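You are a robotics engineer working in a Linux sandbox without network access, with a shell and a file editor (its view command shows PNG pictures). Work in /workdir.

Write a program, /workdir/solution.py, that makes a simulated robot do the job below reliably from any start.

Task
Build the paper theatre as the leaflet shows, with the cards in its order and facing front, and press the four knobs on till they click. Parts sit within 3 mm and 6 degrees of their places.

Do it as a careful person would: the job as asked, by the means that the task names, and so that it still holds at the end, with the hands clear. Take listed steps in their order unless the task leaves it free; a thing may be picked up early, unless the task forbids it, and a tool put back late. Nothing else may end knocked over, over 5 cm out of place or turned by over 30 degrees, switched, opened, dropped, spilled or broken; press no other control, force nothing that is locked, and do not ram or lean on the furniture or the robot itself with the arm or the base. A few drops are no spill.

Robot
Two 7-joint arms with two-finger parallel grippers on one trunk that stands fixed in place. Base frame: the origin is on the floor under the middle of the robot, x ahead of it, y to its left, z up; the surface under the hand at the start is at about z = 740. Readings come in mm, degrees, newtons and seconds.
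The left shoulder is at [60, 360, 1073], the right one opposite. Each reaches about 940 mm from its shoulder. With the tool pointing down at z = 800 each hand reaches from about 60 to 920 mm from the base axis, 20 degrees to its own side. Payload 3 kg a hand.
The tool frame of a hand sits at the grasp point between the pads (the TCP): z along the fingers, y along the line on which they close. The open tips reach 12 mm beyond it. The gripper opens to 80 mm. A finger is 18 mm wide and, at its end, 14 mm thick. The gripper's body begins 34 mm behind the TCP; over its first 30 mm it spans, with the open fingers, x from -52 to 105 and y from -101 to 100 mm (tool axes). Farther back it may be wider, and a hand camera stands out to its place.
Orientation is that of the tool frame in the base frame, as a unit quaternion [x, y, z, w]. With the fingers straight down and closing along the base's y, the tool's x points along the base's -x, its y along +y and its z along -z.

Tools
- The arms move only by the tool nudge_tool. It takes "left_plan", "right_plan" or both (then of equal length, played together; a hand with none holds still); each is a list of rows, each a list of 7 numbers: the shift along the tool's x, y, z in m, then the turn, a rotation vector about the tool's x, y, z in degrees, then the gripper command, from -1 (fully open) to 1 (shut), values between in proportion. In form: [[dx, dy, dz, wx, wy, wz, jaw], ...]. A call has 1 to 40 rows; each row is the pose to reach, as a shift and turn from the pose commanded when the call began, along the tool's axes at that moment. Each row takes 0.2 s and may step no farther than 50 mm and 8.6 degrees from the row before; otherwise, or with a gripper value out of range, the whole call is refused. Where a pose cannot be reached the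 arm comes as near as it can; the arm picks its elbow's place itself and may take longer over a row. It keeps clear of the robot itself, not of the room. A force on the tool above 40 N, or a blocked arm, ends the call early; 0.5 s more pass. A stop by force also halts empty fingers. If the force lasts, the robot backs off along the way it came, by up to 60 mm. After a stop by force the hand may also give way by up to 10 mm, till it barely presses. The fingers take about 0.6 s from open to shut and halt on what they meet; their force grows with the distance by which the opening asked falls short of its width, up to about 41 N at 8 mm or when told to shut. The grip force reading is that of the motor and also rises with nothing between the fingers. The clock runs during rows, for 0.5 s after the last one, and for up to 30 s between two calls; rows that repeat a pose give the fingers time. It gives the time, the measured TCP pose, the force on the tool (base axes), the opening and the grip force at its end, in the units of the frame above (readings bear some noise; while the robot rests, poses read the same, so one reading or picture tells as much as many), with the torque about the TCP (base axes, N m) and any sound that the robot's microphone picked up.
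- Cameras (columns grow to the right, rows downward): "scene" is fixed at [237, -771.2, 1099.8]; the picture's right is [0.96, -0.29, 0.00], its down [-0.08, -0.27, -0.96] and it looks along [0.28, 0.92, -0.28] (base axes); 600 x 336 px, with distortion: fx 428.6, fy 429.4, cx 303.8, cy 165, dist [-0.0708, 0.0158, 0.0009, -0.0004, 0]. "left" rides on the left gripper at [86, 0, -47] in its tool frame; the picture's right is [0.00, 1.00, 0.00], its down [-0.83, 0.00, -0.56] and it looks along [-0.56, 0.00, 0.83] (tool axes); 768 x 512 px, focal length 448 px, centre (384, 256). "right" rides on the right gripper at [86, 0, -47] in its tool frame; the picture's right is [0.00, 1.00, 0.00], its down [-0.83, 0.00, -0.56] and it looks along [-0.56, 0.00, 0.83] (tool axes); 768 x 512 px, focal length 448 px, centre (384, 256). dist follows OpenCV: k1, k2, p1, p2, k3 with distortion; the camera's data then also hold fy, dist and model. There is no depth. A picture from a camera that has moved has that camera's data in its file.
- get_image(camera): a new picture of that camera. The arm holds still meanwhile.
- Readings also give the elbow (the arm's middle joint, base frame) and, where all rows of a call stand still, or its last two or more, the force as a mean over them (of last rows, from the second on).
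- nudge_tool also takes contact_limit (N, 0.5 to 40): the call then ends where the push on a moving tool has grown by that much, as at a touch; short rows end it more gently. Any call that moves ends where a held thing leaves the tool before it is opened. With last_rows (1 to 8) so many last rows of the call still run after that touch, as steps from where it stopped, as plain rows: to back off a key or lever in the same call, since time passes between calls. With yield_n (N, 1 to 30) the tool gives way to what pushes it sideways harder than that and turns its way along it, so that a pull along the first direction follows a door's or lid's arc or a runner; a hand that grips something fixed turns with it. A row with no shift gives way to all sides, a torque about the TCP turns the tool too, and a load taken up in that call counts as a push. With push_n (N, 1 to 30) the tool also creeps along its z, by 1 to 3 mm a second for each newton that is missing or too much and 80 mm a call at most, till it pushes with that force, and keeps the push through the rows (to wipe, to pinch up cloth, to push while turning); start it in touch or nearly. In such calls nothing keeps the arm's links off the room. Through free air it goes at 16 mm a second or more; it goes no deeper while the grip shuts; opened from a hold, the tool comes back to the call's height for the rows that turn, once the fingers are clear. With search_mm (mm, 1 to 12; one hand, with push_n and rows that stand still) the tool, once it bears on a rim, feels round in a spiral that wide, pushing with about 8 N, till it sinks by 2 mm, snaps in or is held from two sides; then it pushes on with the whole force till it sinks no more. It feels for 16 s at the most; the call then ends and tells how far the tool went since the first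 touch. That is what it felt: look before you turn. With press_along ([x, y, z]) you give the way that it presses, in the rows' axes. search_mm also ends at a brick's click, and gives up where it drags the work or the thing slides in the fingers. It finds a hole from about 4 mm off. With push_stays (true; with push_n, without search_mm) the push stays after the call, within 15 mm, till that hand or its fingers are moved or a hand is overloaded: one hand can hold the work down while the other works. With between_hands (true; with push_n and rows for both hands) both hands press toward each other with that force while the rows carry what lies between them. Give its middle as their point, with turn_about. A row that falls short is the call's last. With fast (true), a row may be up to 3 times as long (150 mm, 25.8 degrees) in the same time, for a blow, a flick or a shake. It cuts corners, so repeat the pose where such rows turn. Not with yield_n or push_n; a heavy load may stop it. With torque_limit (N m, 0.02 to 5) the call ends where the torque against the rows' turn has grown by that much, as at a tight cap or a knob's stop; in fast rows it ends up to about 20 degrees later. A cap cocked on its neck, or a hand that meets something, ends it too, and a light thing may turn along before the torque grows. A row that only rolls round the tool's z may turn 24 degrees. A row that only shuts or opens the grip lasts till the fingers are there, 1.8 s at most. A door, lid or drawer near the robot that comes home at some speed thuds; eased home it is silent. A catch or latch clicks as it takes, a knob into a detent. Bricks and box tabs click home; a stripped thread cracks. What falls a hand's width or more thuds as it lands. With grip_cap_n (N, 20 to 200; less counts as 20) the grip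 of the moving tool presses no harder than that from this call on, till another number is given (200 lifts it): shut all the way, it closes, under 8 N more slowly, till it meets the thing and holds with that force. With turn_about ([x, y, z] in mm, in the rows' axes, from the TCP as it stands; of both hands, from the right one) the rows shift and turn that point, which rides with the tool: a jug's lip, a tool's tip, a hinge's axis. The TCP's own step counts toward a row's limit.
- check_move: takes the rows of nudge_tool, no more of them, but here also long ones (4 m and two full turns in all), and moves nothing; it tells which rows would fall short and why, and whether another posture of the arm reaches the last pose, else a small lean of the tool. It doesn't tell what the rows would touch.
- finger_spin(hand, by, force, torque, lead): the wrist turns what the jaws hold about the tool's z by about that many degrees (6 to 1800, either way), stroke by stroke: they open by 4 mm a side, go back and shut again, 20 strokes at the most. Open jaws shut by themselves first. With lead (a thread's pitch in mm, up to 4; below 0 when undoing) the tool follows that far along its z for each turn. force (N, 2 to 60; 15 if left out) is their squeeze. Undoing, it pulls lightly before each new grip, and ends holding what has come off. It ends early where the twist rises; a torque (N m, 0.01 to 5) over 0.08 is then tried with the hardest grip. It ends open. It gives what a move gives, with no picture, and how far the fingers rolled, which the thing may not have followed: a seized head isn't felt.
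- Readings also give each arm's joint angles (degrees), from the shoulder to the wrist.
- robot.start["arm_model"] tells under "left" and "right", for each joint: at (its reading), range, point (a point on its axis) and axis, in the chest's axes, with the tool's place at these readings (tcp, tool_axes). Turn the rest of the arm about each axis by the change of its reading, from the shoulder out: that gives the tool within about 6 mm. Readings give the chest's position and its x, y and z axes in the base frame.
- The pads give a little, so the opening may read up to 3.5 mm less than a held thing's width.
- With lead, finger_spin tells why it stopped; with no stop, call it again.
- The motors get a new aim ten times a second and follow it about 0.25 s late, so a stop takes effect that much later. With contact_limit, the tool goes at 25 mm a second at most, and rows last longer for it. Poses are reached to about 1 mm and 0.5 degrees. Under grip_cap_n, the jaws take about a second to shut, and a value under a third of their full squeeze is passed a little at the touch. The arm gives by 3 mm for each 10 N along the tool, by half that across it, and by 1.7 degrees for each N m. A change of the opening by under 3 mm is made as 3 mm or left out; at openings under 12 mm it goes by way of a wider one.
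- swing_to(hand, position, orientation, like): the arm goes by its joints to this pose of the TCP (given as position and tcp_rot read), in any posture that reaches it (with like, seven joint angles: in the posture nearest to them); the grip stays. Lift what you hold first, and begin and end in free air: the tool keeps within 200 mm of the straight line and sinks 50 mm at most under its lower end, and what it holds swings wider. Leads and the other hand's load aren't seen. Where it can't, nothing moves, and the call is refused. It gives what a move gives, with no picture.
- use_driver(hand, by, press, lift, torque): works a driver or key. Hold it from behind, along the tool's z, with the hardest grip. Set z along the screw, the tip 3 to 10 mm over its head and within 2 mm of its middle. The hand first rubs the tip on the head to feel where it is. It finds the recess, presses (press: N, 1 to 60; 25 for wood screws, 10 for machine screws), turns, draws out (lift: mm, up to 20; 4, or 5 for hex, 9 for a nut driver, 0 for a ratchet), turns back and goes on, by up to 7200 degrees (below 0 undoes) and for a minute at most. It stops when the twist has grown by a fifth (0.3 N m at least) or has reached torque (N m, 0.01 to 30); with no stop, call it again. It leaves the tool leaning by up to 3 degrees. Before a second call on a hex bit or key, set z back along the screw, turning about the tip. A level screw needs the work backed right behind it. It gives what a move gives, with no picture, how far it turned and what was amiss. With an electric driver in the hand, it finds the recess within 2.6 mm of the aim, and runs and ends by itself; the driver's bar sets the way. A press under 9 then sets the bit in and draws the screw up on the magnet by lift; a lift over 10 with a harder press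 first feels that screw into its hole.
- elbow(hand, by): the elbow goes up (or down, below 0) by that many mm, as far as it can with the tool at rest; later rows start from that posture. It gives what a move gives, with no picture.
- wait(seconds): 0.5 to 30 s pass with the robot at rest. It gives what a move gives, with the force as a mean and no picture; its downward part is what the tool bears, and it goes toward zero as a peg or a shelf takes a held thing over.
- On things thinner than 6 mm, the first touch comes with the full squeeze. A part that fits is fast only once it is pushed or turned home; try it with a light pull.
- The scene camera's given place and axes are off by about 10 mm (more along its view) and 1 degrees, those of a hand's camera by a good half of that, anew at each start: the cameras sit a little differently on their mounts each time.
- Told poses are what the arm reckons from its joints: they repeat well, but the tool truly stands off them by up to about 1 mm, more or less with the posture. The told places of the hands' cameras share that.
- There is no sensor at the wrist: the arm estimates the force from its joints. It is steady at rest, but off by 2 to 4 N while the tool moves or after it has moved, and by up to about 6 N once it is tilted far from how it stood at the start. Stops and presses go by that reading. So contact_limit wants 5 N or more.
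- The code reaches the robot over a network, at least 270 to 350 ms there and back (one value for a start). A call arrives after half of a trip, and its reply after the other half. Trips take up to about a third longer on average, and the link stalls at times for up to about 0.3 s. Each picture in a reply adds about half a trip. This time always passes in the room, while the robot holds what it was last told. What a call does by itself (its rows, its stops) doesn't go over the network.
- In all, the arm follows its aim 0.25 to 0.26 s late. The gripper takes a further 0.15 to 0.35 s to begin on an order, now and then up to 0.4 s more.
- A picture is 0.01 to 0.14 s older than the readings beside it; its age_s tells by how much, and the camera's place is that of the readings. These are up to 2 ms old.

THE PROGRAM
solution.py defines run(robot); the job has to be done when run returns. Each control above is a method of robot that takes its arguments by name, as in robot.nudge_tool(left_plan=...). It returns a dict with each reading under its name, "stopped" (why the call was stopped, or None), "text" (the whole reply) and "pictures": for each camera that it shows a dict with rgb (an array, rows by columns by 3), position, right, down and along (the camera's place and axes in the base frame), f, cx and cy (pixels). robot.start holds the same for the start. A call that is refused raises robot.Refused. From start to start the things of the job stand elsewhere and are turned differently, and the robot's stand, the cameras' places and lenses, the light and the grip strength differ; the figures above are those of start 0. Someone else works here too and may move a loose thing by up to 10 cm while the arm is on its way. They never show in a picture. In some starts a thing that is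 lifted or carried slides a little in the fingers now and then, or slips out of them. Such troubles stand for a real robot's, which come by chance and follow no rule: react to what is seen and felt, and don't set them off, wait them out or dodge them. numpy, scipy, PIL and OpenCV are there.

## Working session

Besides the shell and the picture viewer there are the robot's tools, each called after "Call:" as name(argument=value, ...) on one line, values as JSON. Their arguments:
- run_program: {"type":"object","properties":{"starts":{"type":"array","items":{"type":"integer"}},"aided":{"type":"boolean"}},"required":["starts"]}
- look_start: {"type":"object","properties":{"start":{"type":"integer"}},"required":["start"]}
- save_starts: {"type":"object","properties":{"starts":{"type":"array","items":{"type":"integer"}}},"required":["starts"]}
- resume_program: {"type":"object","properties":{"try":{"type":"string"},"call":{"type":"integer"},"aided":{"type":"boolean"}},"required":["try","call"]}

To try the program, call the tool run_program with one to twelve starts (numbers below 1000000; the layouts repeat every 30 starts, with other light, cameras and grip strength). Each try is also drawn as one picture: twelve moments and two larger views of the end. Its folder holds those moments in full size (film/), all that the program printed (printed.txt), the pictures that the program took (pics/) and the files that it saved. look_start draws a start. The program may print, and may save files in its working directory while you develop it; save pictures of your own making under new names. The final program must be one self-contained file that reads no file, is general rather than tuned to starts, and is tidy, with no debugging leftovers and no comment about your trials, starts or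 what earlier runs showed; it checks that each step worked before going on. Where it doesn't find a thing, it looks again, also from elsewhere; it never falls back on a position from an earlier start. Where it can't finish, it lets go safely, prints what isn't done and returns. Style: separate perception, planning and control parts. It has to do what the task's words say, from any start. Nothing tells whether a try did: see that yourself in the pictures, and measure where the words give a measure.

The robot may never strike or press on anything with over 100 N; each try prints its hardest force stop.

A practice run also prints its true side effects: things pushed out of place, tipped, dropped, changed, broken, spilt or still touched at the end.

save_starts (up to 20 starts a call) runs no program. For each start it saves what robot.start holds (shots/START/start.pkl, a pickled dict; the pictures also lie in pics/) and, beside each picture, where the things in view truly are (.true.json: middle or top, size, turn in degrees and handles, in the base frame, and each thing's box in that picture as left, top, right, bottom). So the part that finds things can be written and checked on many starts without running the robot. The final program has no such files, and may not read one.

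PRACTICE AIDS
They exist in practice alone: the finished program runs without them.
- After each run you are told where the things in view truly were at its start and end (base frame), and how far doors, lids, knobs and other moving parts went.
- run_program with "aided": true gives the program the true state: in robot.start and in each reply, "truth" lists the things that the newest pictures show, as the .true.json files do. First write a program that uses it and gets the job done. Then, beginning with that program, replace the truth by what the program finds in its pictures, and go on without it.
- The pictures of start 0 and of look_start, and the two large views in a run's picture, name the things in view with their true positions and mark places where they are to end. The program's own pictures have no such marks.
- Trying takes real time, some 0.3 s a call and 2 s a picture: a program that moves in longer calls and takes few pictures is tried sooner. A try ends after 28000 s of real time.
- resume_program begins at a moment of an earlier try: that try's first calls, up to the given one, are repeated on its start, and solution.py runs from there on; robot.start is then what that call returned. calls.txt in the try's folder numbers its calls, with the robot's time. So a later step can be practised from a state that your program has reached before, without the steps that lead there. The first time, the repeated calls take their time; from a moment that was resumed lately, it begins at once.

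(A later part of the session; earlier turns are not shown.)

```bash
cd /workdir && cat src/10_geometry.py src/20_kit.py
```

```text
"""Builds the paper theatre with two arms and their hand cameras.

The file has five parts: the kit (shapes and places), perception, planning, control and the job itself.
Lengths are in mm, angles in degrees, and a pose is a 4 x 4 matrix.
"""
import itertools

import cv2
import numpy as np
from scipy.optimize import least_squares, linear_sum_assignment
from scipy.spatial import ConvexHull
from scipy.spatial.transform import Rotation

# ======================================================================================================================
# Poses
# ======================================================================================================================


def pose(shift=(0, 0, 0), turn=(0, 0, 0)):
    """The pose with this origin and this rotation vector."""
    matrix = np.eye(4)
    matrix[:3, :3] = cv2.Rodrigues(np.radians(np.asarray(turn, float)))[0]
    matrix[:3, 3] = shift
    return matrix


def upright(x, y, z, yaw=0.0):
    return pose((x, y, z), (0, 0, yaw))


def raised(matrix, height):
    return pose((0, 0, height)) @ matrix


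def inverse(matrix):
    result = np.eye(4)
    result[:3, :3] = matrix[:3, :3].T
    result[:3, 3] = -matrix[:3, :3].T @ matrix[:3, 3]
    return result


def apply(matrix, points):
    return np.asarray(points, float) @ matrix[:3, :3].T + matrix[:3, 3]


def offset(first, second):
    """Shift and rotation vector that lead from the first pose to the second, in the axes of the first."""
    step = inverse(first) @ second
    return np.concatenate([step[:3, 3], Rotation.from_matrix(step[:3, :3]).as_rotvec(degrees=True)])


def yaw_of(matrix):
    return float(np.degrees(np.arctan2(matrix[1, 0], matrix[0, 0])))


def wrap(angle):
    return (angle + 180) % 360 - 180


def length(vector):
    return np.linalg.norm(vector, axis=-1)


def unit(vector):
    vector = np.asarray(vector, float)
    return vector / np.maximum(length(vector), 1e-12)[..., None]


# ======================================================================================================================
# The kit: shapes of the parts and their places
# ======================================================================================================================

TABLE = 740.0
SIGNS = (-1, 1)
FLOOR = 18.0                        # top of the stage's plate
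TAB = 8.0                           # how deep figures and walls sit in the plate
WALL_TOP = FLOOR + 104.0
ROOF_TOP = WALL_TOP + 8.0
POST_TOP = 138.0
BOX_MIDDLE = 16.0                   # walls, cards and roof lie this far behind the middle of the plate
POSTS = [(77.7 * i, BOX_MIDDLE + 42.0 * j) for j in (1, -1) for i in SIGNS]
GROOVES = [45.0 - 15.0 * i for i in range(7)]
SLOTS = [(-52.0, -62.0), (0.0, -62.0), (52.0, -62.0)]
WALL_X = 70.45

# As the leaflet shows them: the figures from left to right and the cards from back to front, with their colours.
FIGURE_COLOURS = {"tree": (40, 95, 45), "house": (200, 155, 40), "boat": (35, 55, 130)}
CARD_COLOURS = {"sky": (240, 150, 40), "cloud": (225, 220, 210), "mountain": (125, 85, 170), "hill": (70, 120, 190),
                "lake": (55, 160, 160), "meadow": (115, 170, 55), "curtain": (200, 60, 55)}
FIGURE_PROFILES = {"tree": [(11, 8), (11, 11), (15, 16), (0, 50)],
                   "house": [(14, 8), (14, 27), (16, 27), (0, 42)],
                   "boat": [(11, 8), (17, 17), (14, 17), (0, 46)]}


class Shape:
    """A rigid shape: the edges that show in pictures, the convex solids that hide things, and its colour from above."""

    def __init__(self, tone=None):
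        self.edges = []             # start, end, direction of the darker side (zero where unknown)
        self.rods = []              # upright cylinders: x, y, radius, bottom, top
        self.solids = []            # half spaces: outward normals, distances
        self.corners = []
        self.patches = []           # points of the top face, which has the given tone
        self.tone = tone

    def line(self, start, end, dark=(0, 0, 0)):
        self.edges.append((start, end, dark))

    def ring(self, points, hole=False, trim=0.0):
        points = np.array(points, float)
        for start, end in zip(points, np.roll(points, -1, axis=0)):
            cut = trim * unit(end - start)
            self.line(start + cut, end - cut, hole * unit(points.mean(axis=0) - (start + end) / 2))

    def rectangle(self, x, y, z, half_x, half_y, **style):
        self.ring([(x + i * half_x, y + j * half_y, z) for i, j in ((-1, -1), (1, -1), (1, 1), (-1, 1))], **style)

    def circle(self, x, y, z, radius, **style):
        self.ring([(x + radius * np.cos(a), y + radius * np.sin(a), z) for a in np.arange(16) * np.pi / 8], **style)

    def solid(self, corners):
        planes = np.unique(ConvexHull(corners).equations.round(6), axis=0)
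        self.solids.append((planes[:, :3], -planes[:, 3]))
        self.corners.extend(corners)

    def box(self, xs, ys, zs):
        self.solid(list(itertools.product(xs, ys, zs)))

    def rod(self, x, y, radius, bottom, top, rounding):
        self.rods.append((x, y, radius, bottom, top - rounding))
        levels = ((radius, bottom), (radius, top - rounding), (radius - rounding, top))
        self.solid([(x + r * np.cos(a), y + r * np.sin(a), z) for a in np.arange(8) * np.pi / 4 for r, z in levels])

    def bounds(self):
        return np.min(self.corners, axis=0), np.max(self.corners, axis=0)

    def cloud(self, spacing=4.0):
        """Points along all edges and rods, for judging distances."""
        lines = [edge[:2] for edge in self.edges]
        lines += [((x + i * r, y + j * r, low), (x + i * r, y + j * r, high + 2))
                  for x, y, r, low, high in self.rods for i, j in ((1, 0), (-1, 0), (0, 1), (0, -1))]
        return np.vstack([self.corners] + [np.linspace(a, b, 2 + int(length(np.subtract(b, a)) / spacing))
                                           for a, b in lines])


def slab_shape(half_x, half_y, height, tone="dark"):
    shape = Shape(tone)
    shape.rectangle(0, 0, height, half_x, half_y, trim=3.0)
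    shape.box((-half_x, half_x), (-half_y, half_y), (0, height))
    shape.patches = [(x, y, height) for x in np.linspace(5 - half_x, half_x - 5, 2 + int(half_x / 14))
                     for y in np.linspace(5 - half_y, half_y - 5, 2 + int(half_y / 14))]
    return shape


def stage_shape():
    """The front of the stage is towards its -y."""
    shape = slab_shape(90, 80, FLOOR, "light")
    for x, y in SLOTS:
        shape.rectangle(x, y, FLOOR, 8.2, 2.15, hole=True)
    for side in SIGNS:
        shape.rectangle(side * WALL_X, BOX_MIDDLE, FLOOR, 4.15, 54.25, hole=True)
    for x, y in POSTS:
        shape.rod(x, y, 2.45, FLOOR, POST_TOP, 1.5)
    return shape


def figure_shape(profile):
    """Flat parts stand on their origin, with x along the foot and y through the faces."""
    shape = Shape()
    half = [(8, 0), (8, TAB)] + profile
    outline = half + [(-x, z) for x, z in half[-2::-1]]
    for y in (-2, 2):
        shape.ring([(x, y, z) for x, z in outline])
    for x, z in outline:
        shape.line((x, -2, z), (x, 2, z))
    for low, high in zip(half, half[1:]):
        if high[1] > low[1]:
            shape.solid([(i * x, y, z) for x, z in (low, high) for i in SIGNS for y in (-2, 2)])
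    return shape


def plate_shape(half_x, half_y, height):
    shape = Shape()
    for z in (0, height):
        shape.rectangle(0, 0, z, half_x, half_y)
    for i, j in itertools.product(SIGNS, SIGNS):
        shape.line((i * half_x, j * half_y, 0), (i * half_x, j * half_y, height))
    shape.box((-half_x, half_x), (-half_y, half_y), (0, height))
    return shape


def wall_shape():
    """The ribs are on the -y side, and they taper at the top."""
    shape = plate_shape(54, 4, 112)
    borders = [54.0] + [groove + i * 1.4 for groove in GROOVES for i in (1, -1)] + [-54.0]
    for high, low in zip(borders[::2], borders[1::2]):
        profile = [(low, TAB), (low, 108), (low + 1.4, 112), (high - 1.4, 112), (high, 108), (high, TAB)]
        shape.ring([(x, -9, z) for x, z in profile])
        for x, z in profile:
            if z != 108:
                shape.line((x, -9, z), (x, -4, z))
        shape.solid([(x, y, z) for x, z in profile for y in (-9, -3.5)])
    return shape


def roof_shape():
    shape = Shape("light")
    shape.rectangle(0, 0, 8, 90, 60, trim=3.0)
    shape.box((-90, 90), (-13, 13), (0, 8))
    for side in SIGNS:
        shape.rectangle(0, side * 32, 8, 58, 19)
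        shape.box((side * 58, side * 90), (-60, 60), (0, 8))
        shape.box((-90, 90), (side * 51, side * 60), (0, 8))
        shape.patches += [(side * x, y, 8) for x in (64, 85) for y in range(-54, 55, 18)]
        shape.patches += [(x, side * 55.5, 8) for x in range(-45, 46, 18)]
    for x, y in POSTS:
        shape.circle(x, y - BOX_MIDDLE, 8, 3.0, hole=True)
    crest = [(-45, 8), (-45, 18), (-20, 36), (0, 40), (20, 36), (45, 18), (45, 8)]
    for y in (-7, 7):
        shape.ring([(x, y, z) for x, z in crest])
    for x in (-45, 45):
        shape.line((x, -7, 8), (x, 7, 8))
    shape.solid([(x, y, z) for x, z in crest for y in (-7, 7)])
    return shape


def knob_shape():
    shape = Shape()
    shape.rod(0, 0, 8.5, 0, 18, 4)
    shape.circle(0, 0, 0, 8.55)
    return shape


def hand_boxes(opening):
    """The hand in its tool frame, as ranges of x, y and z: body, plug box, camera, its bracket, wrist and fingers."""
    boxes = [((-21, 21), (-102, 101), (-112, -34)), ((-53, -21), (-18, 18), (-82, -41)),
             ((72, 106), (-17, 17), (-78, -40)), ((21, 80), (-8, 8), (-95, -60)), ((-48, 48), (-48, 48), (-260, -88))]
    for side in SIGNS:
        for half_x, inner, outer, zs in ((9.2, 0, 14.5, (-6, 12)), (10, 6, 20, (-15, -6)), (11, 10, 27, (-34, -15))):
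            boxes.append(((-half_x, half_x), sorted(side * (opening / 2 + y) for y in (inner, outer)), zs))
    return np.array(boxes, float)


class Thing:
    """A shape at a pose. The pose is kept relative to whatever carries the thing: a stand, the stage or a hand."""

    def __init__(self, kind, shape, local=None, parent=None, name=None):
        self.kind, self.name, self.shape, self.parent = kind, name or kind, shape, parent
        self.local = np.eye(4) if local is None else local

    @property
    def pose(self):
        return self.local if self.parent is None else self.parent.pose @ self.local

    def attach(self, parent):
        """Lets another carrier take the thing along, from where it is."""
        self.local = self.pose if parent is None else inverse(parent.pose) @ self.pose
        self.parent = parent


def stocked(kind):
    """A thing that stands on the table, followed by the parts that it holds in a new kit."""
    if kind == "stage":
        return [Thing(kind, stage_shape())]
    if kind == "roof":
        return [Thing(kind, roof_shape())]
    size, part, shape, places = {
        "card rack": ((75, 146, 14), "card", plate_shape(65.5, 1, 100), [(0, 42 * i, 5) for i in range(-3, 4)]),
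        "wall stand": ((75, 62.5, 14), "wall", wall_shape(), [(34 * i, 0, 5.5, -90 * i) for i in SIGNS]),
        "figure stand": ((78, 20, 14), "figure", figure_shape(FIGURE_PROFILES["boat"]),
                         [(55 * i, 0, 6) for i in (-1, 0, 1)]),
        "knob strip": ((89, 16, 10), "knob", knob_shape(), [(45 * i - 67.5, 0, 10) for i in range(4)]),
    }[kind]
    stand = Thing(kind, slab_shape(*size))
    return [stand] + [Thing(part, shape, upright(*place), stand) for place in places]
```

```bash
cd /workdir && cat src/30_perception.py
```

```text
# ======================================================================================================================
# Perception
# ======================================================================================================================

# How far a pose may be off before a fit: x, y, z and the turns about them.
ON_TABLE = (10, 10, 1, 0.1, 0.1, 5)
ANY_POSE = (20, 20, 20, 5, 5, 5)


def hidden_from(camera, points, things):
    """Which of the points lie behind or inside one of the things."""
    hidden = np.zeros(len(points), bool)
    for thing in things:
        back = inverse(thing.pose)
        origin = apply(back, camera)
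        rays = apply(back, points) - origin
        for normals, distances in thing.shape.solids:
            speed = normals @ rays.T
            crossing = (distances - 0.1 - normals @ origin)[:, None] / np.where(speed == 0, 1e-12, speed)
            enter = np.where(speed < 0, crossing, 0).max(axis=0, initial=0)
            leave = np.where(speed >= 0, crossing, 1).min(axis=0, initial=1)
            hidden |= enter < leave
    return hidden


class Eye:
    """A hand camera: where it is said to sit on the hand, and the correction from there to where it truly sits."""

    def __init__(self):
        self.mounts = []
        self.correction = np.eye(4)

    @property
    def mount(self):
        first = self.mounts[0]
        mean = np.mean([offset(first, other) for other in self.mounts], axis=0)
        return first @ pose(mean[:3], mean[3:])


class View:
    """A picture of a hand camera, with the pose and the opening of that hand."""

    def __init__(self, picture, eye, hand_reading, opening):
        self.told = np.eye(4)
        axes = np.array([picture["right"], picture["down"], picture["along"]]).T
        self.told[:3, :3] = Rotation.from_matrix(axes).as_matrix()
        self.told[:3, 3] = picture["position"]
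        if len(eye.mounts) < 8:
            eye.mounts.append(inverse(hand_reading) @ self.told)
        self.eye = eye
        self.hand = self.told @ inverse(eye.mount)
        self.focal = picture["f"]
        self.centre = np.array([picture["cx"], picture["cy"]]) - 0.5
        self.rgb = cv2.GaussianBlur(np.asarray(picture["rgb"], np.float32), (0, 0), 0.7)
        self.size = np.array(self.rgb.shape[1::-1])
        self.grain = float(np.median(length(np.diff(self.rgb[::4], axis=1))))
        self.grey = self._table_colour()
        self.fingers = Thing("fingers", Shape(), self.hand)
        for box in hand_boxes(opening)[-6:]:
            self.fingers.shape.box(*(box + [[-1, 1], [-0.1, 0.1], [0, 1]]))

    def _table_colour(self):
        colours = self.rgb[::8, ::8].reshape(-1, 3)
        colours = colours[colours.max(axis=1) > np.percentile(colours.max(axis=1), 30) - 1]
        saturation = np.ptp(colours, axis=1) / (colours.max(axis=1) + 1)
        greenish = colours[:, 1] - (colours[:, 0] + colours[:, 2]) / 2 > 0.05 * colours[:, 1]
        saturation = saturation + 0.2 * greenish
        return np.median(colours[saturation <= max(0.22, np.percentile(saturation, 3))], axis=0) + 1

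    @property
    def pose(self):
        return self.told @ self.eye.correction

    def project(self, points):
        local = apply(inverse(self.pose), points)
        return local[..., :2] / np.maximum(local[..., 2:], 1e-3) * self.focal + self.centre

    def shows(self, points, things):
        """Which of the points are in the picture and not hidden by the fingers or the things."""
        pixels = self.project(points)
        seen = np.all((pixels > 4) & (pixels < self.size - 5), axis=1)
        seen[seen] = ~hidden_from(self.pose[:3, 3], points[seen], [self.fingers, *things])
        return seen

    def sample(self, pixels, interpolation=cv2.INTER_LINEAR):
        pixels = np.clip(pixels, -100, 3000).astype(np.float32)
        return cv2.remap(self.rgb, pixels[..., 0], pixels[..., 1], interpolation, borderMode=cv2.BORDER_REPLICATE)

    def colours(self, points):
        """The colours at these points, relative to the grey of the table."""
        return self.sample(self.project(points)[None])[0] / self.grey

    def edges_near(self, pixels, normals, polarity, radius):
        """For each pixel, the offsets along its normal and the strengths (0 to 1) of the likeliest edges near it."""
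        steps = np.arange(-radius - 1, radius + 1.01, 0.5)
        line = pixels[:, None] + steps[:, None] * normals[:, None]
        along = normals[:, None, ::-1] * (1, -1)
        profile = sum(self.sample(line + k * along, cv2.INTER_CUBIC) for k in (-1.5, 0, 1.5)) / 3
        change = profile[:, 2:] - profile[:, :-2]
        slope = length(change) * (change.sum(axis=2) * polarity[:, None] <= 0)
        before, middle, after = slope[:, :-2], slope[:, 1:-1], slope[:, 2:]
        places = steps[2:-2] + 0.25 * (before - after) / np.minimum(before - 2 * middle + after, -1e-6)
        excess = np.maximum(middle - 2.0 - 1.5 * self.grain, 0) * ((middle >= before) & (middle > after))
        strength = excess / (excess + 8.0)
        best = np.argsort(-strength, axis=1)[:, :4]
        return np.take_along_axis(places, best, 1).clip(-99, 99), np.take_along_axis(strength, best, 1)


class Trace:
    """Points on those edges of a thing that a view should show."""

    def __init__(self, view, thing, world):
        self.view, self.thing = view, thing
        edges = np.array(thing.shape.edges + self._rod_outlines(), float)
        ends = view.project(apply(thing.pose, edges[:, :2]))
        counts = np.clip(length(ends[:, 1] - ends[:, 0]) / 5, 1, 40).astype(int)
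        edge = np.repeat(np.arange(len(edges)), counts)
        share = np.concatenate([(np.arange(count) + 0.8) / (count + 0.6) for count in counts])
        points = edges[edge, 0] + share[:, None] * (edges[edge, 1] - edges[edge, 0])
        seen = view.shows(apply(thing.pose, points), world)
        self.edge, self.points = edge[seen], points[seen]
        self.weights = np.minimum(1, 2 / np.sqrt(np.bincount(self.edge)[self.edge]))
        self.pixels = self.now()
        self.normals = unit(self.now(0.01 * unit(edges[:, 1] - edges[:, 0])[self.edge]) - self.pixels)[:, ::-1] * (1, -1)
        self.polarity = np.sign(((self.now(0.01 * edges[self.edge, 2]) - self.pixels) * self.normals).sum(axis=1))
        self.places = self.strengths = np.zeros((0, 4))

    def _rod_outlines(self):
        camera = apply(inverse(self.thing.pose), self.view.pose[:3, 3])[:2]
        lines = []
        for x, y, radius, low, high in self.thing.shape.rods:
            ray = np.array([x, y]) - camera
            sine = min(1.0, radius / length(ray))
            for side in SIGNS:
                point = (x, y) + radius * (side * np.sqrt(1 - sine ** 2) * unit(ray)[::-1] * (1, -1) - sine * unit(ray))
                lines.append(((*point, low), (*point, high), (0, 0, 0)))
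        return lines

    def now(self, shift=0.0):
        return self.view.project(apply(self.thing.pose, self.points + shift))

    def search(self, radius):
        if len(self.points):
            self.places, self.strengths = self.view.edges_near(self.pixels, self.normals, self.polarity, radius)
        return self

    def errors(self, scale):
        """Distance of each point from the edge that suits it best, and the trust in that match."""
        gaps = self.places - ((self.now() - self.pixels) * self.normals).sum(axis=1)[:, None]
        trust = self.strengths / (1 + (gaps / scale) ** 2) ** 2
        best = (np.arange(len(gaps)), trust.argmax(axis=1))
        return gaps[best], trust[best]

    def slopes(self, mover):
        """How the points move across their edges when the thing itself, or one that carries it, moves."""
        carrier = self.thing
        while carrier is not None and carrier is not mover:
            carrier = carrier.parent
        if carrier is None:
            return np.zeros((len(self.points), 6))
        points = apply(self.thing.pose, self.points)
        local = apply(inverse(self.view.pose), points)
        pull = np.column_stack([self.normals, -(self.normals * local[:, :2]).sum(axis=1) / local[:, 2]])
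        pull = (pull * self.view.focal / local[:, 2:]) @ self.view.pose[:3, :3].T @ mover.pose[:3, :3]
        return np.hstack([pull, np.radians(np.cross(apply(inverse(mover.pose), points), pull))])

    def support(self):
        """The share of the expected edges that the picture has."""
        found = ((np.abs(self.places) < 1.0) & (self.strengths > 0.1)).any(axis=1)
        return float((found * self.weights).sum() / (self.weights.sum() + 2))


def fit(view, world, slack, radius=6.0):
    """Moves the things in slack, within their slack, onto their edges in the view. Returns the support of each."""
    things = list(slack)
    anchors = [thing.local for thing in things]
    stiffness = 1 / np.concatenate([slack[thing] for thing in things]).astype(float) ** 2
    for reach in (radius, max(radius / 2, 2.5), 2.5):
        traces = [Trace(view, thing, world).search(reach) for thing in things]
        slopes = np.vstack([np.hstack([trace.slopes(thing) for thing in things]) for trace in traces])
        for scale in reach * np.array([1.0, 0.8, 0.6, 0.45, 0.35]):
            errors, trust = np.hstack([trace.errors(scale) for trace in traces])
            weights = 4 * trust * np.concatenate([trace.weights for trace in traces])
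            drift = np.concatenate([offset(anchor, thing.local) for anchor, thing in zip(anchors, things)])
            step = np.linalg.solve((slopes.T * weights) @ slopes + np.diag(stiffness),
                                   slopes.T @ (weights * errors) - stiffness * drift)
            for thing, change in zip(things, step.reshape(-1, 6)):
                thing.local = thing.local @ pose(change[:3], change[3:])
    return {thing: Trace(view, thing, world).search(2.5).support() for thing in things}


def best_fit(view, world, thing, guesses, slack, radius=5.0, enough=1.0):
    """Fits the thing from each guess, till one has enough support, and leaves it at the best. Returns its support."""
    best, most = thing.local, -1.0
    for guess in guesses:
        thing.local = guess
        support = fit(view, world, {thing: slack}, radius)[thing]
        if support > most + 0.01:
            best, most = thing.local, support
        if most >= enough:
            break
    thing.local = best
    return most


def tones(colours):
    """How much the colours (relative to the table) look like light wood, dark wood and the bare table."""
    red, green, blue = np.moveaxis(colours, -1, 0)
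    wood = np.clip(((red - blue) / (red + blue + 0.02) - 0.06) / 0.1, 0, 1) * (red > 0.95 * green)
    light = np.clip((green - 0.55) / 0.2, 0, 1)
    bare = np.clip((0.28 - np.ptp(colours, axis=-1) / (colours.max(axis=-1) + 0.02)) / 0.1, 0, 1)
    return {"light": wood * light, "dark": wood * (1 - light), "bare": bare}


def top_maps(views, xs, ys, height):
    """Edge directions and tones on a level plane, merged from the views."""
    grid = np.stack(np.broadcast_arrays(xs[:, None], ys[None, :], height), axis=-1)
    sums, cover = {}, 0.0
    for view in views:
        seen = view.shows(grid[::4, ::4].reshape(-1, 3), []).reshape(grid[::4, ::4].shape[:2])
        seen = cv2.resize(cv2.erode(seen.astype(np.float32), np.ones((3, 3))), grid.shape[1::-1])
        weight = seen * unit(view.pose[:3, 3] - grid)[..., 2].astype(np.float32) ** 6
        colours = cv2.GaussianBlur(view.sample(view.project(grid)) / view.grey, (0, 0), 0.7)
        dx, dy = np.gradient(np.sqrt(colours), axis=(0, 1))
        xx, yy, xy = (cv2.GaussianBlur(part.sum(axis=2), (0, 0), 0.7) for part in (dx * dx, dy * dy, dx * dy))
        maps = {"cos": (xx - yy) / (xx + yy + 0.002), "sin": 2 * xy / (xx + yy + 0.002), **tones(colours)}
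        for name, values in maps.items():
            sums[name] = sums.get(name, 0.0) + weight * values
        cover = cover + weight
    return {name: (values / (cover + 1e-3)).astype(np.float32) for name, values in sums.items()}


def top_features(family, from_view=None):
    """Clues to a stand with its parts, seen from above: x, y, height, kind of clue, direction and weight."""
    base = family[0]
    low, high = base.shape.bounds()
    edges, patches = [], []
    for thing in family:
        local = inverse(base.pose) @ thing.pose
        for start, end in apply(local, [edge[:2] for edge in thing.shape.edges]):
            count = int(length(end - start) / 8)
            if abs(end[2] - start[2]) < 2 and count:
                angle = np.arctan2(*(end - start)[1::-1])
                edges += [(*point, "edge", angle) for point in np.linspace(start, end, 2 * count + 1)[1::2]]
        patches += [(*apply(local, point), thing.shape.tone, 0) for point in thing.shape.patches]
    border = Shape()
    border.rectangle(0, 0, base.shape.patches[0][2], high[0] + 12, high[1] + 12)
    around = [(*point, "bare", 0) for start, end, _ in border.edges for point in np.linspace(start, end, 8)[1:]]
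    features = []
    for group, weight in ((edges, 1.0), (patches, 0.7), (around, 0.4)):
        if from_view is not None:
            seen = ~hidden_from(from_view.pose[:3, 3], apply(base.pose, [clue[:3] for clue in group]), family)
            group = list(itertools.compress(group, seen))
        else:
            group = [clue for clue in group if abs(clue[2] - around[0][2]) < 1]
        features += [(*clue, weight / len(group)) for clue in group]
    return features


def sweep(views, features, middle, span, yaws, count, cell=2.0):
    """The best few different poses on the table, within span of middle, at which the views show the features."""
    margin = int(max(np.hypot(*clue[:2]) for clue in features) / cell) + 2
    xs, ys = (centre + cell * np.arange(-int(half / cell) - margin, int(half / cell) + margin + 1)
              for centre, half in zip(middle, span))
    levels = {level: top_maps(views, xs, ys, TABLE + level) for level in {2 * round(clue[2] / 2) for clue in features}}
    size = (len(xs) - 2 * margin, len(ys) - 2 * margin)
    peaks = []
    for yaw in yaws:
        turn = upright(0, 0, 0, yaw)[:2, :2]
        score = np.zeros(size, np.float32)
        for x, y, z, kind, angle, weight in features:
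            i, j = margin + np.round(turn @ (x, y) / cell).astype(int)
            double = 2 * (angle + np.radians(yaw))
            for name, factor in ({"cos": -np.cos(double), "sin": -np.sin(double)} if kind == "edge" else {kind: 1}).items():
                cv2.scaleAdd(levels[2 * round(z / 2)][name][i:i + size[0], j:j + size[1]], weight * factor, score, score)
        for _ in range(3):
            i, j = np.unravel_index(score.argmax(), size)
            peaks.append((float(score[i, j]), upright(xs[margin + i], ys[margin + j], TABLE, yaw)))
            score[max(i - 5, 0):i + 6, max(j - 5, 0):j + 6] = -9
    chosen = []
    for score, place in sorted(peaks, key=lambda peak: -peak[0]):
        if len(chosen) < count and all(length(offset(other, place)) > 10 for _, other in chosen):
            chosen.append((score, place))
    return chosen
```

```bash
cd /workdir && cat src/50_planning.py src/60_control.py src/70_job.py src/90_dev.py dev/lib.py
```

```text
# ======================================================================================================================
# Planning
# ======================================================================================================================

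DOWN = np.diag([-1.0, 1.0, -1.0, 1.0])      # fingers down, the camera on the robot's side


def hand_pose(x, y, z, yaw=0.0, pitch=0.0):
    """The hand with its fingers down. With a pitch above zero, its camera looks more steeply down."""
    return upright(x, y, z, yaw) @ pose(turn=(0, pitch, 0)) @ DOWN


def looking_at(point, distance, yaw, pitch=0.0):
    """The pose of a hand whose camera has the point in the middle of the picture's free part."""
    return hand_pose(*point, yaw, pitch) @ pose(-np.array([86, 0, -47]) - distance * unit((-0.47, 0, 0.88)))


class Reach:
    """What one arm can reach, from the robot's own model of it."""

    def __init__(self, side, start):
        model = start["arm_model"][side]
        points = np.array(model["point"])
        axis = np.array(model["tool_axes"][2])
        to_tool = np.array(model["tcp"]) - points[5]
        self.shoulder = np.array(start["chest position"]) + points[0]
        self.full_length = length(points[3] - points[1]) + length(points[5] - points[3])
        self.tool_length = to_tool @ axis
        self.wrist_offset = length(to_tool - self.tool_length * axis)
        self.sign = 1 if side == "left" else -1
        self.roll_middle = np.mean(model["range"][6])
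        self.roll_range = np.ptp(model["range"][6]) / 2

    def spare_length(self, hand):
        """How much farther the arm could stretch at this pose."""
        ray = apply(inverse(hand), self.shoulder) + (0, 0, self.tool_length)
        return self.full_length - np.hypot(ray[2], length(ray[:2]) - self.wrist_offset)

    def split(self, hand):
        """The hand's yaw, counted the way the wrist can turn, its lean as a rotation vector, and the wrist's roll."""
        _, _, z, w = Rotation.from_matrix((hand @ DOWN)[:3, :3]).as_quat()
        bearing = np.degrees(np.arctan2(*(hand[:3, 3] - self.shoulder)[1::-1]))
        roll = wrap(self.sign * (np.degrees(2 * np.arctan2(z, w)) - bearing) - self.roll_middle)
        yaw = bearing + self.sign * (roll + self.roll_middle)
        return yaw, offset(np.eye(4), hand @ DOWN @ upright(0, 0, 0, -yaw))[3:], roll

    def spare_roll(self, hand):
        return self.roll_range - abs(self.split(hand)[2])

    def strain(self, hand):
        """Zero for a comfortable pose, and 1 or more for one that is out of reach."""
        return max(0.0, (45 - self.spare_length(hand)) / 41, (60 - self.spare_roll(hand)) / 42) ** 2

    def path(self, start, end, step, turn_step):
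        """Poses on the straight way from start to end, with the wrist turning the way round that it can."""
        (yaw0, lean0, _), (yaw1, lean1, _) = self.split(start), self.split(end)
        shift = end[:3, 3] - start[:3, 3]
        count = int(max(length(shift) / step, np.hypot(yaw1 - yaw0, length(lean1 - lean0)) / turn_step)) + 1
        shares = np.arange(1, count + 1) / count
        if length(shift) / count > 15 or abs(yaw1 - yaw0) / count > 4:
            shares = np.append(shares - 0.5 / count, 1)
        return [pose(start[:3, 3] + share * shift, lean0 + share * (lean1 - lean0))
                @ upright(0, 0, 0, yaw0 + share * (yaw1 - yaw0)) @ DOWN for share in shares]


# ======================================================================================================================
# Control
# ======================================================================================================================

OPEN = 80.0
CLEAR = TABLE + 185.0               # whatever travels stays above this height


class Trouble(Exception):
    """A step did not work."""


class Arm:
    """One arm with its gripper and its camera."""

    def __init__(self, robot, side):
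        self.robot, self.side = robot, side
        self.reach = Reach(side, robot.start)
        self.eye = Eye()
        self.reply = robot.start
        self.aim = self.pose
        self.opening = self.width
        self.hand = Thing("hand", Shape(), self.pose)
        self.rest = hand_pose(380, self.reach.sign * 560, 1060)

    @property
    def pose(self):
        turn = Rotation.from_quat(self.reply[self.side + "_tcp_rot"]).as_rotvec(degrees=True)
        return pose(self.reply[self.side + "_position"], turn)

    @property
    def width(self):
        return self.reply[self.side + "_width"]

    @property
    def force(self):
        return np.array(self.reply[self.side + "_contact_force"])

    def look(self):
        picture = self.robot.get_image(camera=self.side)["pictures"][self.side]
        view = View(picture, self.eye, self.pose, self.width)
        self.hand.local = view.hand
        return view

    def play(self, poses, **options):
        """Sends the poses as rows. Returns why the arm was stopped, or None."""
        jaw = float(np.clip(1 - 2 * self.opening / OPEN, -1, 1))
        for first in range(0, len(poses), 40):
            batch = poses[first:first + 40]
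            rows = []
            for hand in batch:
                step = offset(self.aim, hand)
                if rows and length(step[3:] - rows[-1][3:6]) > 90:
                    step[3:] -= 360 * unit(step[3:])
                rows.append([*(step[:3] / 1000).tolist(), *step[3:].tolist(), jaw])
            self.reply = self.robot.nudge_tool(**{self.side + "_plan": rows}, **options)
            self.hand.local = self.pose
            miss = offset(batch[-1], self.pose)
            if self.reply["stopped"] or "push_n" in options or length(miss) > 6:
                self.aim = self.pose
                return self.reply["stopped"] or (None if "push_n" in options else "the arm fell short")
            self.aim = batch[-1]
        return None

    def move(self, *targets, step=40.0, turn_step=7.0, **options):
        """Goes straight from target to target. Returns why the arm was stopped, or None."""
        poses = []
        for start, end in zip((self.aim,) + targets, targets):
            poses += poses[-1:] * (step > 10) + self.reach.path(start, end, step, turn_step)
        return self.play(poses, **options)

    def glide(self, *targets, **options):
        """A move through free air. Its end tells how the commanded pose really lies."""
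        stop = self.move(*targets, **options)
        if stop:
            raise Trouble(f"the {self.side} arm did not get there: {stop}")
        miss = offset(self.aim, self.pose)
        miss *= 1.0 if length(miss) > 2.5 else 0.5
        self.aim = self.aim @ pose(miss[:3], miss[3:])

    def travel(self, target, hanging=15.0):
        """Goes up, across and down to the target. Hanging is how far the fingers or their load reach below the tool."""
        height = CLEAR + hanging
        stops = [raised(end, height - end[2, 3]) for end in (self.aim, target) if end[2, 3] < height - 1]
        self.glide(*stops, target)

    def grip(self, opening):
        self.opening = opening
        self.play([self.aim])


def run(robot):
    arms = [Arm(robot, side) for side in ("left", "right")]
    left, right = arms
    T = [t for t in robot.start['truth'] if t['name']=='theatre stage'][0]['centre']
    right.travel(right.rest)
    for arm in arms:
        s = arm.reach.sign
        for x, y, z, yaw, pitch in ((500, 220, 1130, 0, 20), (670, 220, 1120, 0, 15), (560, 30, 1130, 0, 15)):
            arm.travel(hand_pose(x, s * y, z, yaw, pitch)); arm.look()
        for yaw, pitch in ((-5, -10), (55, -5), (105, 0), (150, 15)):
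            h = looking_at((T[0], T[1], 775), 320, -s * yaw, pitch)
            print(arm.reach.spare_length(h), arm.reach.split(h))
            if arm.reach.strain(h) < 1:
                arm.travel(h); arm.look(); print(arm.reply[arm.side+'_joint angles'])
        if s < 0:
            arm.travel(hand_pose(T[0]-60, T[1], 1100, 0, -20)); arm.look()
        else:
            arm.travel(arm.rest)


# ---- development only: records the robot's replies
import pickle as _pickle, time as _time
class _Rec:
    def __init__(s, robot):
        s._r = robot; s.start = robot.start; s.Refused = robot.Refused; s._f = open('rec.pkl', 'wb'); s._n = 0
        s._dump('start', {}, robot.start)
    def _dump(s, name, kw, r):
        r = dict(r); r['pictures'] = {k: {**p, 'rgb': cv2.imencode('.png', np.asarray(p['rgb'], np.uint8))[1]} for k, p in r.get('pictures', {}).items()}
        _pickle.dump((name, kw, r), s._f); s._f.flush()
    def __getattr__(s, name):
        def call(**kw):
            r = getattr(s._r, name)(**kw); s._n += 1; s._dump(name, kw, r); _LOG['n'] = s._n
            return r
        return call
_LOG = {'n': 0}
_run = run
def run(robot):
    np.set_printoptions(precision=2, suppress=True, linewidth=200)
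    t = _time.time()
    _run(_Rec(robot))
    print('real', round(_time.time() - t), 'cpu', round(_time.process_time()))
import glob,json,pickle,sys,time,os
os.environ.setdefault('OPENBLAS_NUM_THREADS','1')
for _f in sorted(glob.glob('/workdir/src/[1-8]*.py')): exec(compile(open(_f).read(),_f,'exec'))
from scipy.spatial.transform import Rotation as Rot
def reading(d,h):
    M=np.eye(4); M[:3,:3]=Rot.from_quat(d[h+'_tcp_rot']).as_matrix(); M[:3,3]=d[h+'_position']; return M
def truth(s):
    th={}
    for c in ['scene','left','right']:
        for t in json.load(open(f'/workdir/shots/{s%30}/pics/000_{c}.true.json'))['things']: th[(t['name'],tuple(t['centre']))]=t
    L=list(th.values()); g=lambda n:[t for t in L if t['name']==n]
    P=lambda t,z=740:upright(t['centre'][0],t['centre'][1],z,t['yaw'])
    o={'stage':P(g('theatre stage')[0]),'roof':P(g('theatre roof')[0])}
    o['card rack']=P(g('mountain card')[0])@pose((0,-42,0))
    w=g('side wall'); c=(np.array(w[0]['centre'])+w[1]['centre'])/2; o['wall stand']=upright(c[0],c[1],740,w[0]['yaw'])
    o['figure stand']=P(g('tree figure')[0])@pose((-55,0,0))
    o['knob strip']=P(g('roof knob')[0])@pose((67.5,0,0))
    return o
def overlay(view,things,world,sc=2,rot=True):
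    im=cv2.resize(np.clip(view.rgb,0,255).astype(np.uint8)[:,:,::-1],None,fx=sc,fy=sc,interpolation=cv2.INTER_CUBIC)
    for t in things:
        tr=Trace(view,t,world).search(2.5)
        ok=((np.abs(tr.places)<1)&(tr.strengths>0.1)).any(1)
        for q,o in zip(tr.pixels,ok): cv2.circle(im,tuple(np.round((q+.5)*sc-.5).astype(int)),1,(255,0,0) if o else (0,0,255),-1)
    return cv2.rotate(im,cv2.ROTATE_180) if rot else im
```

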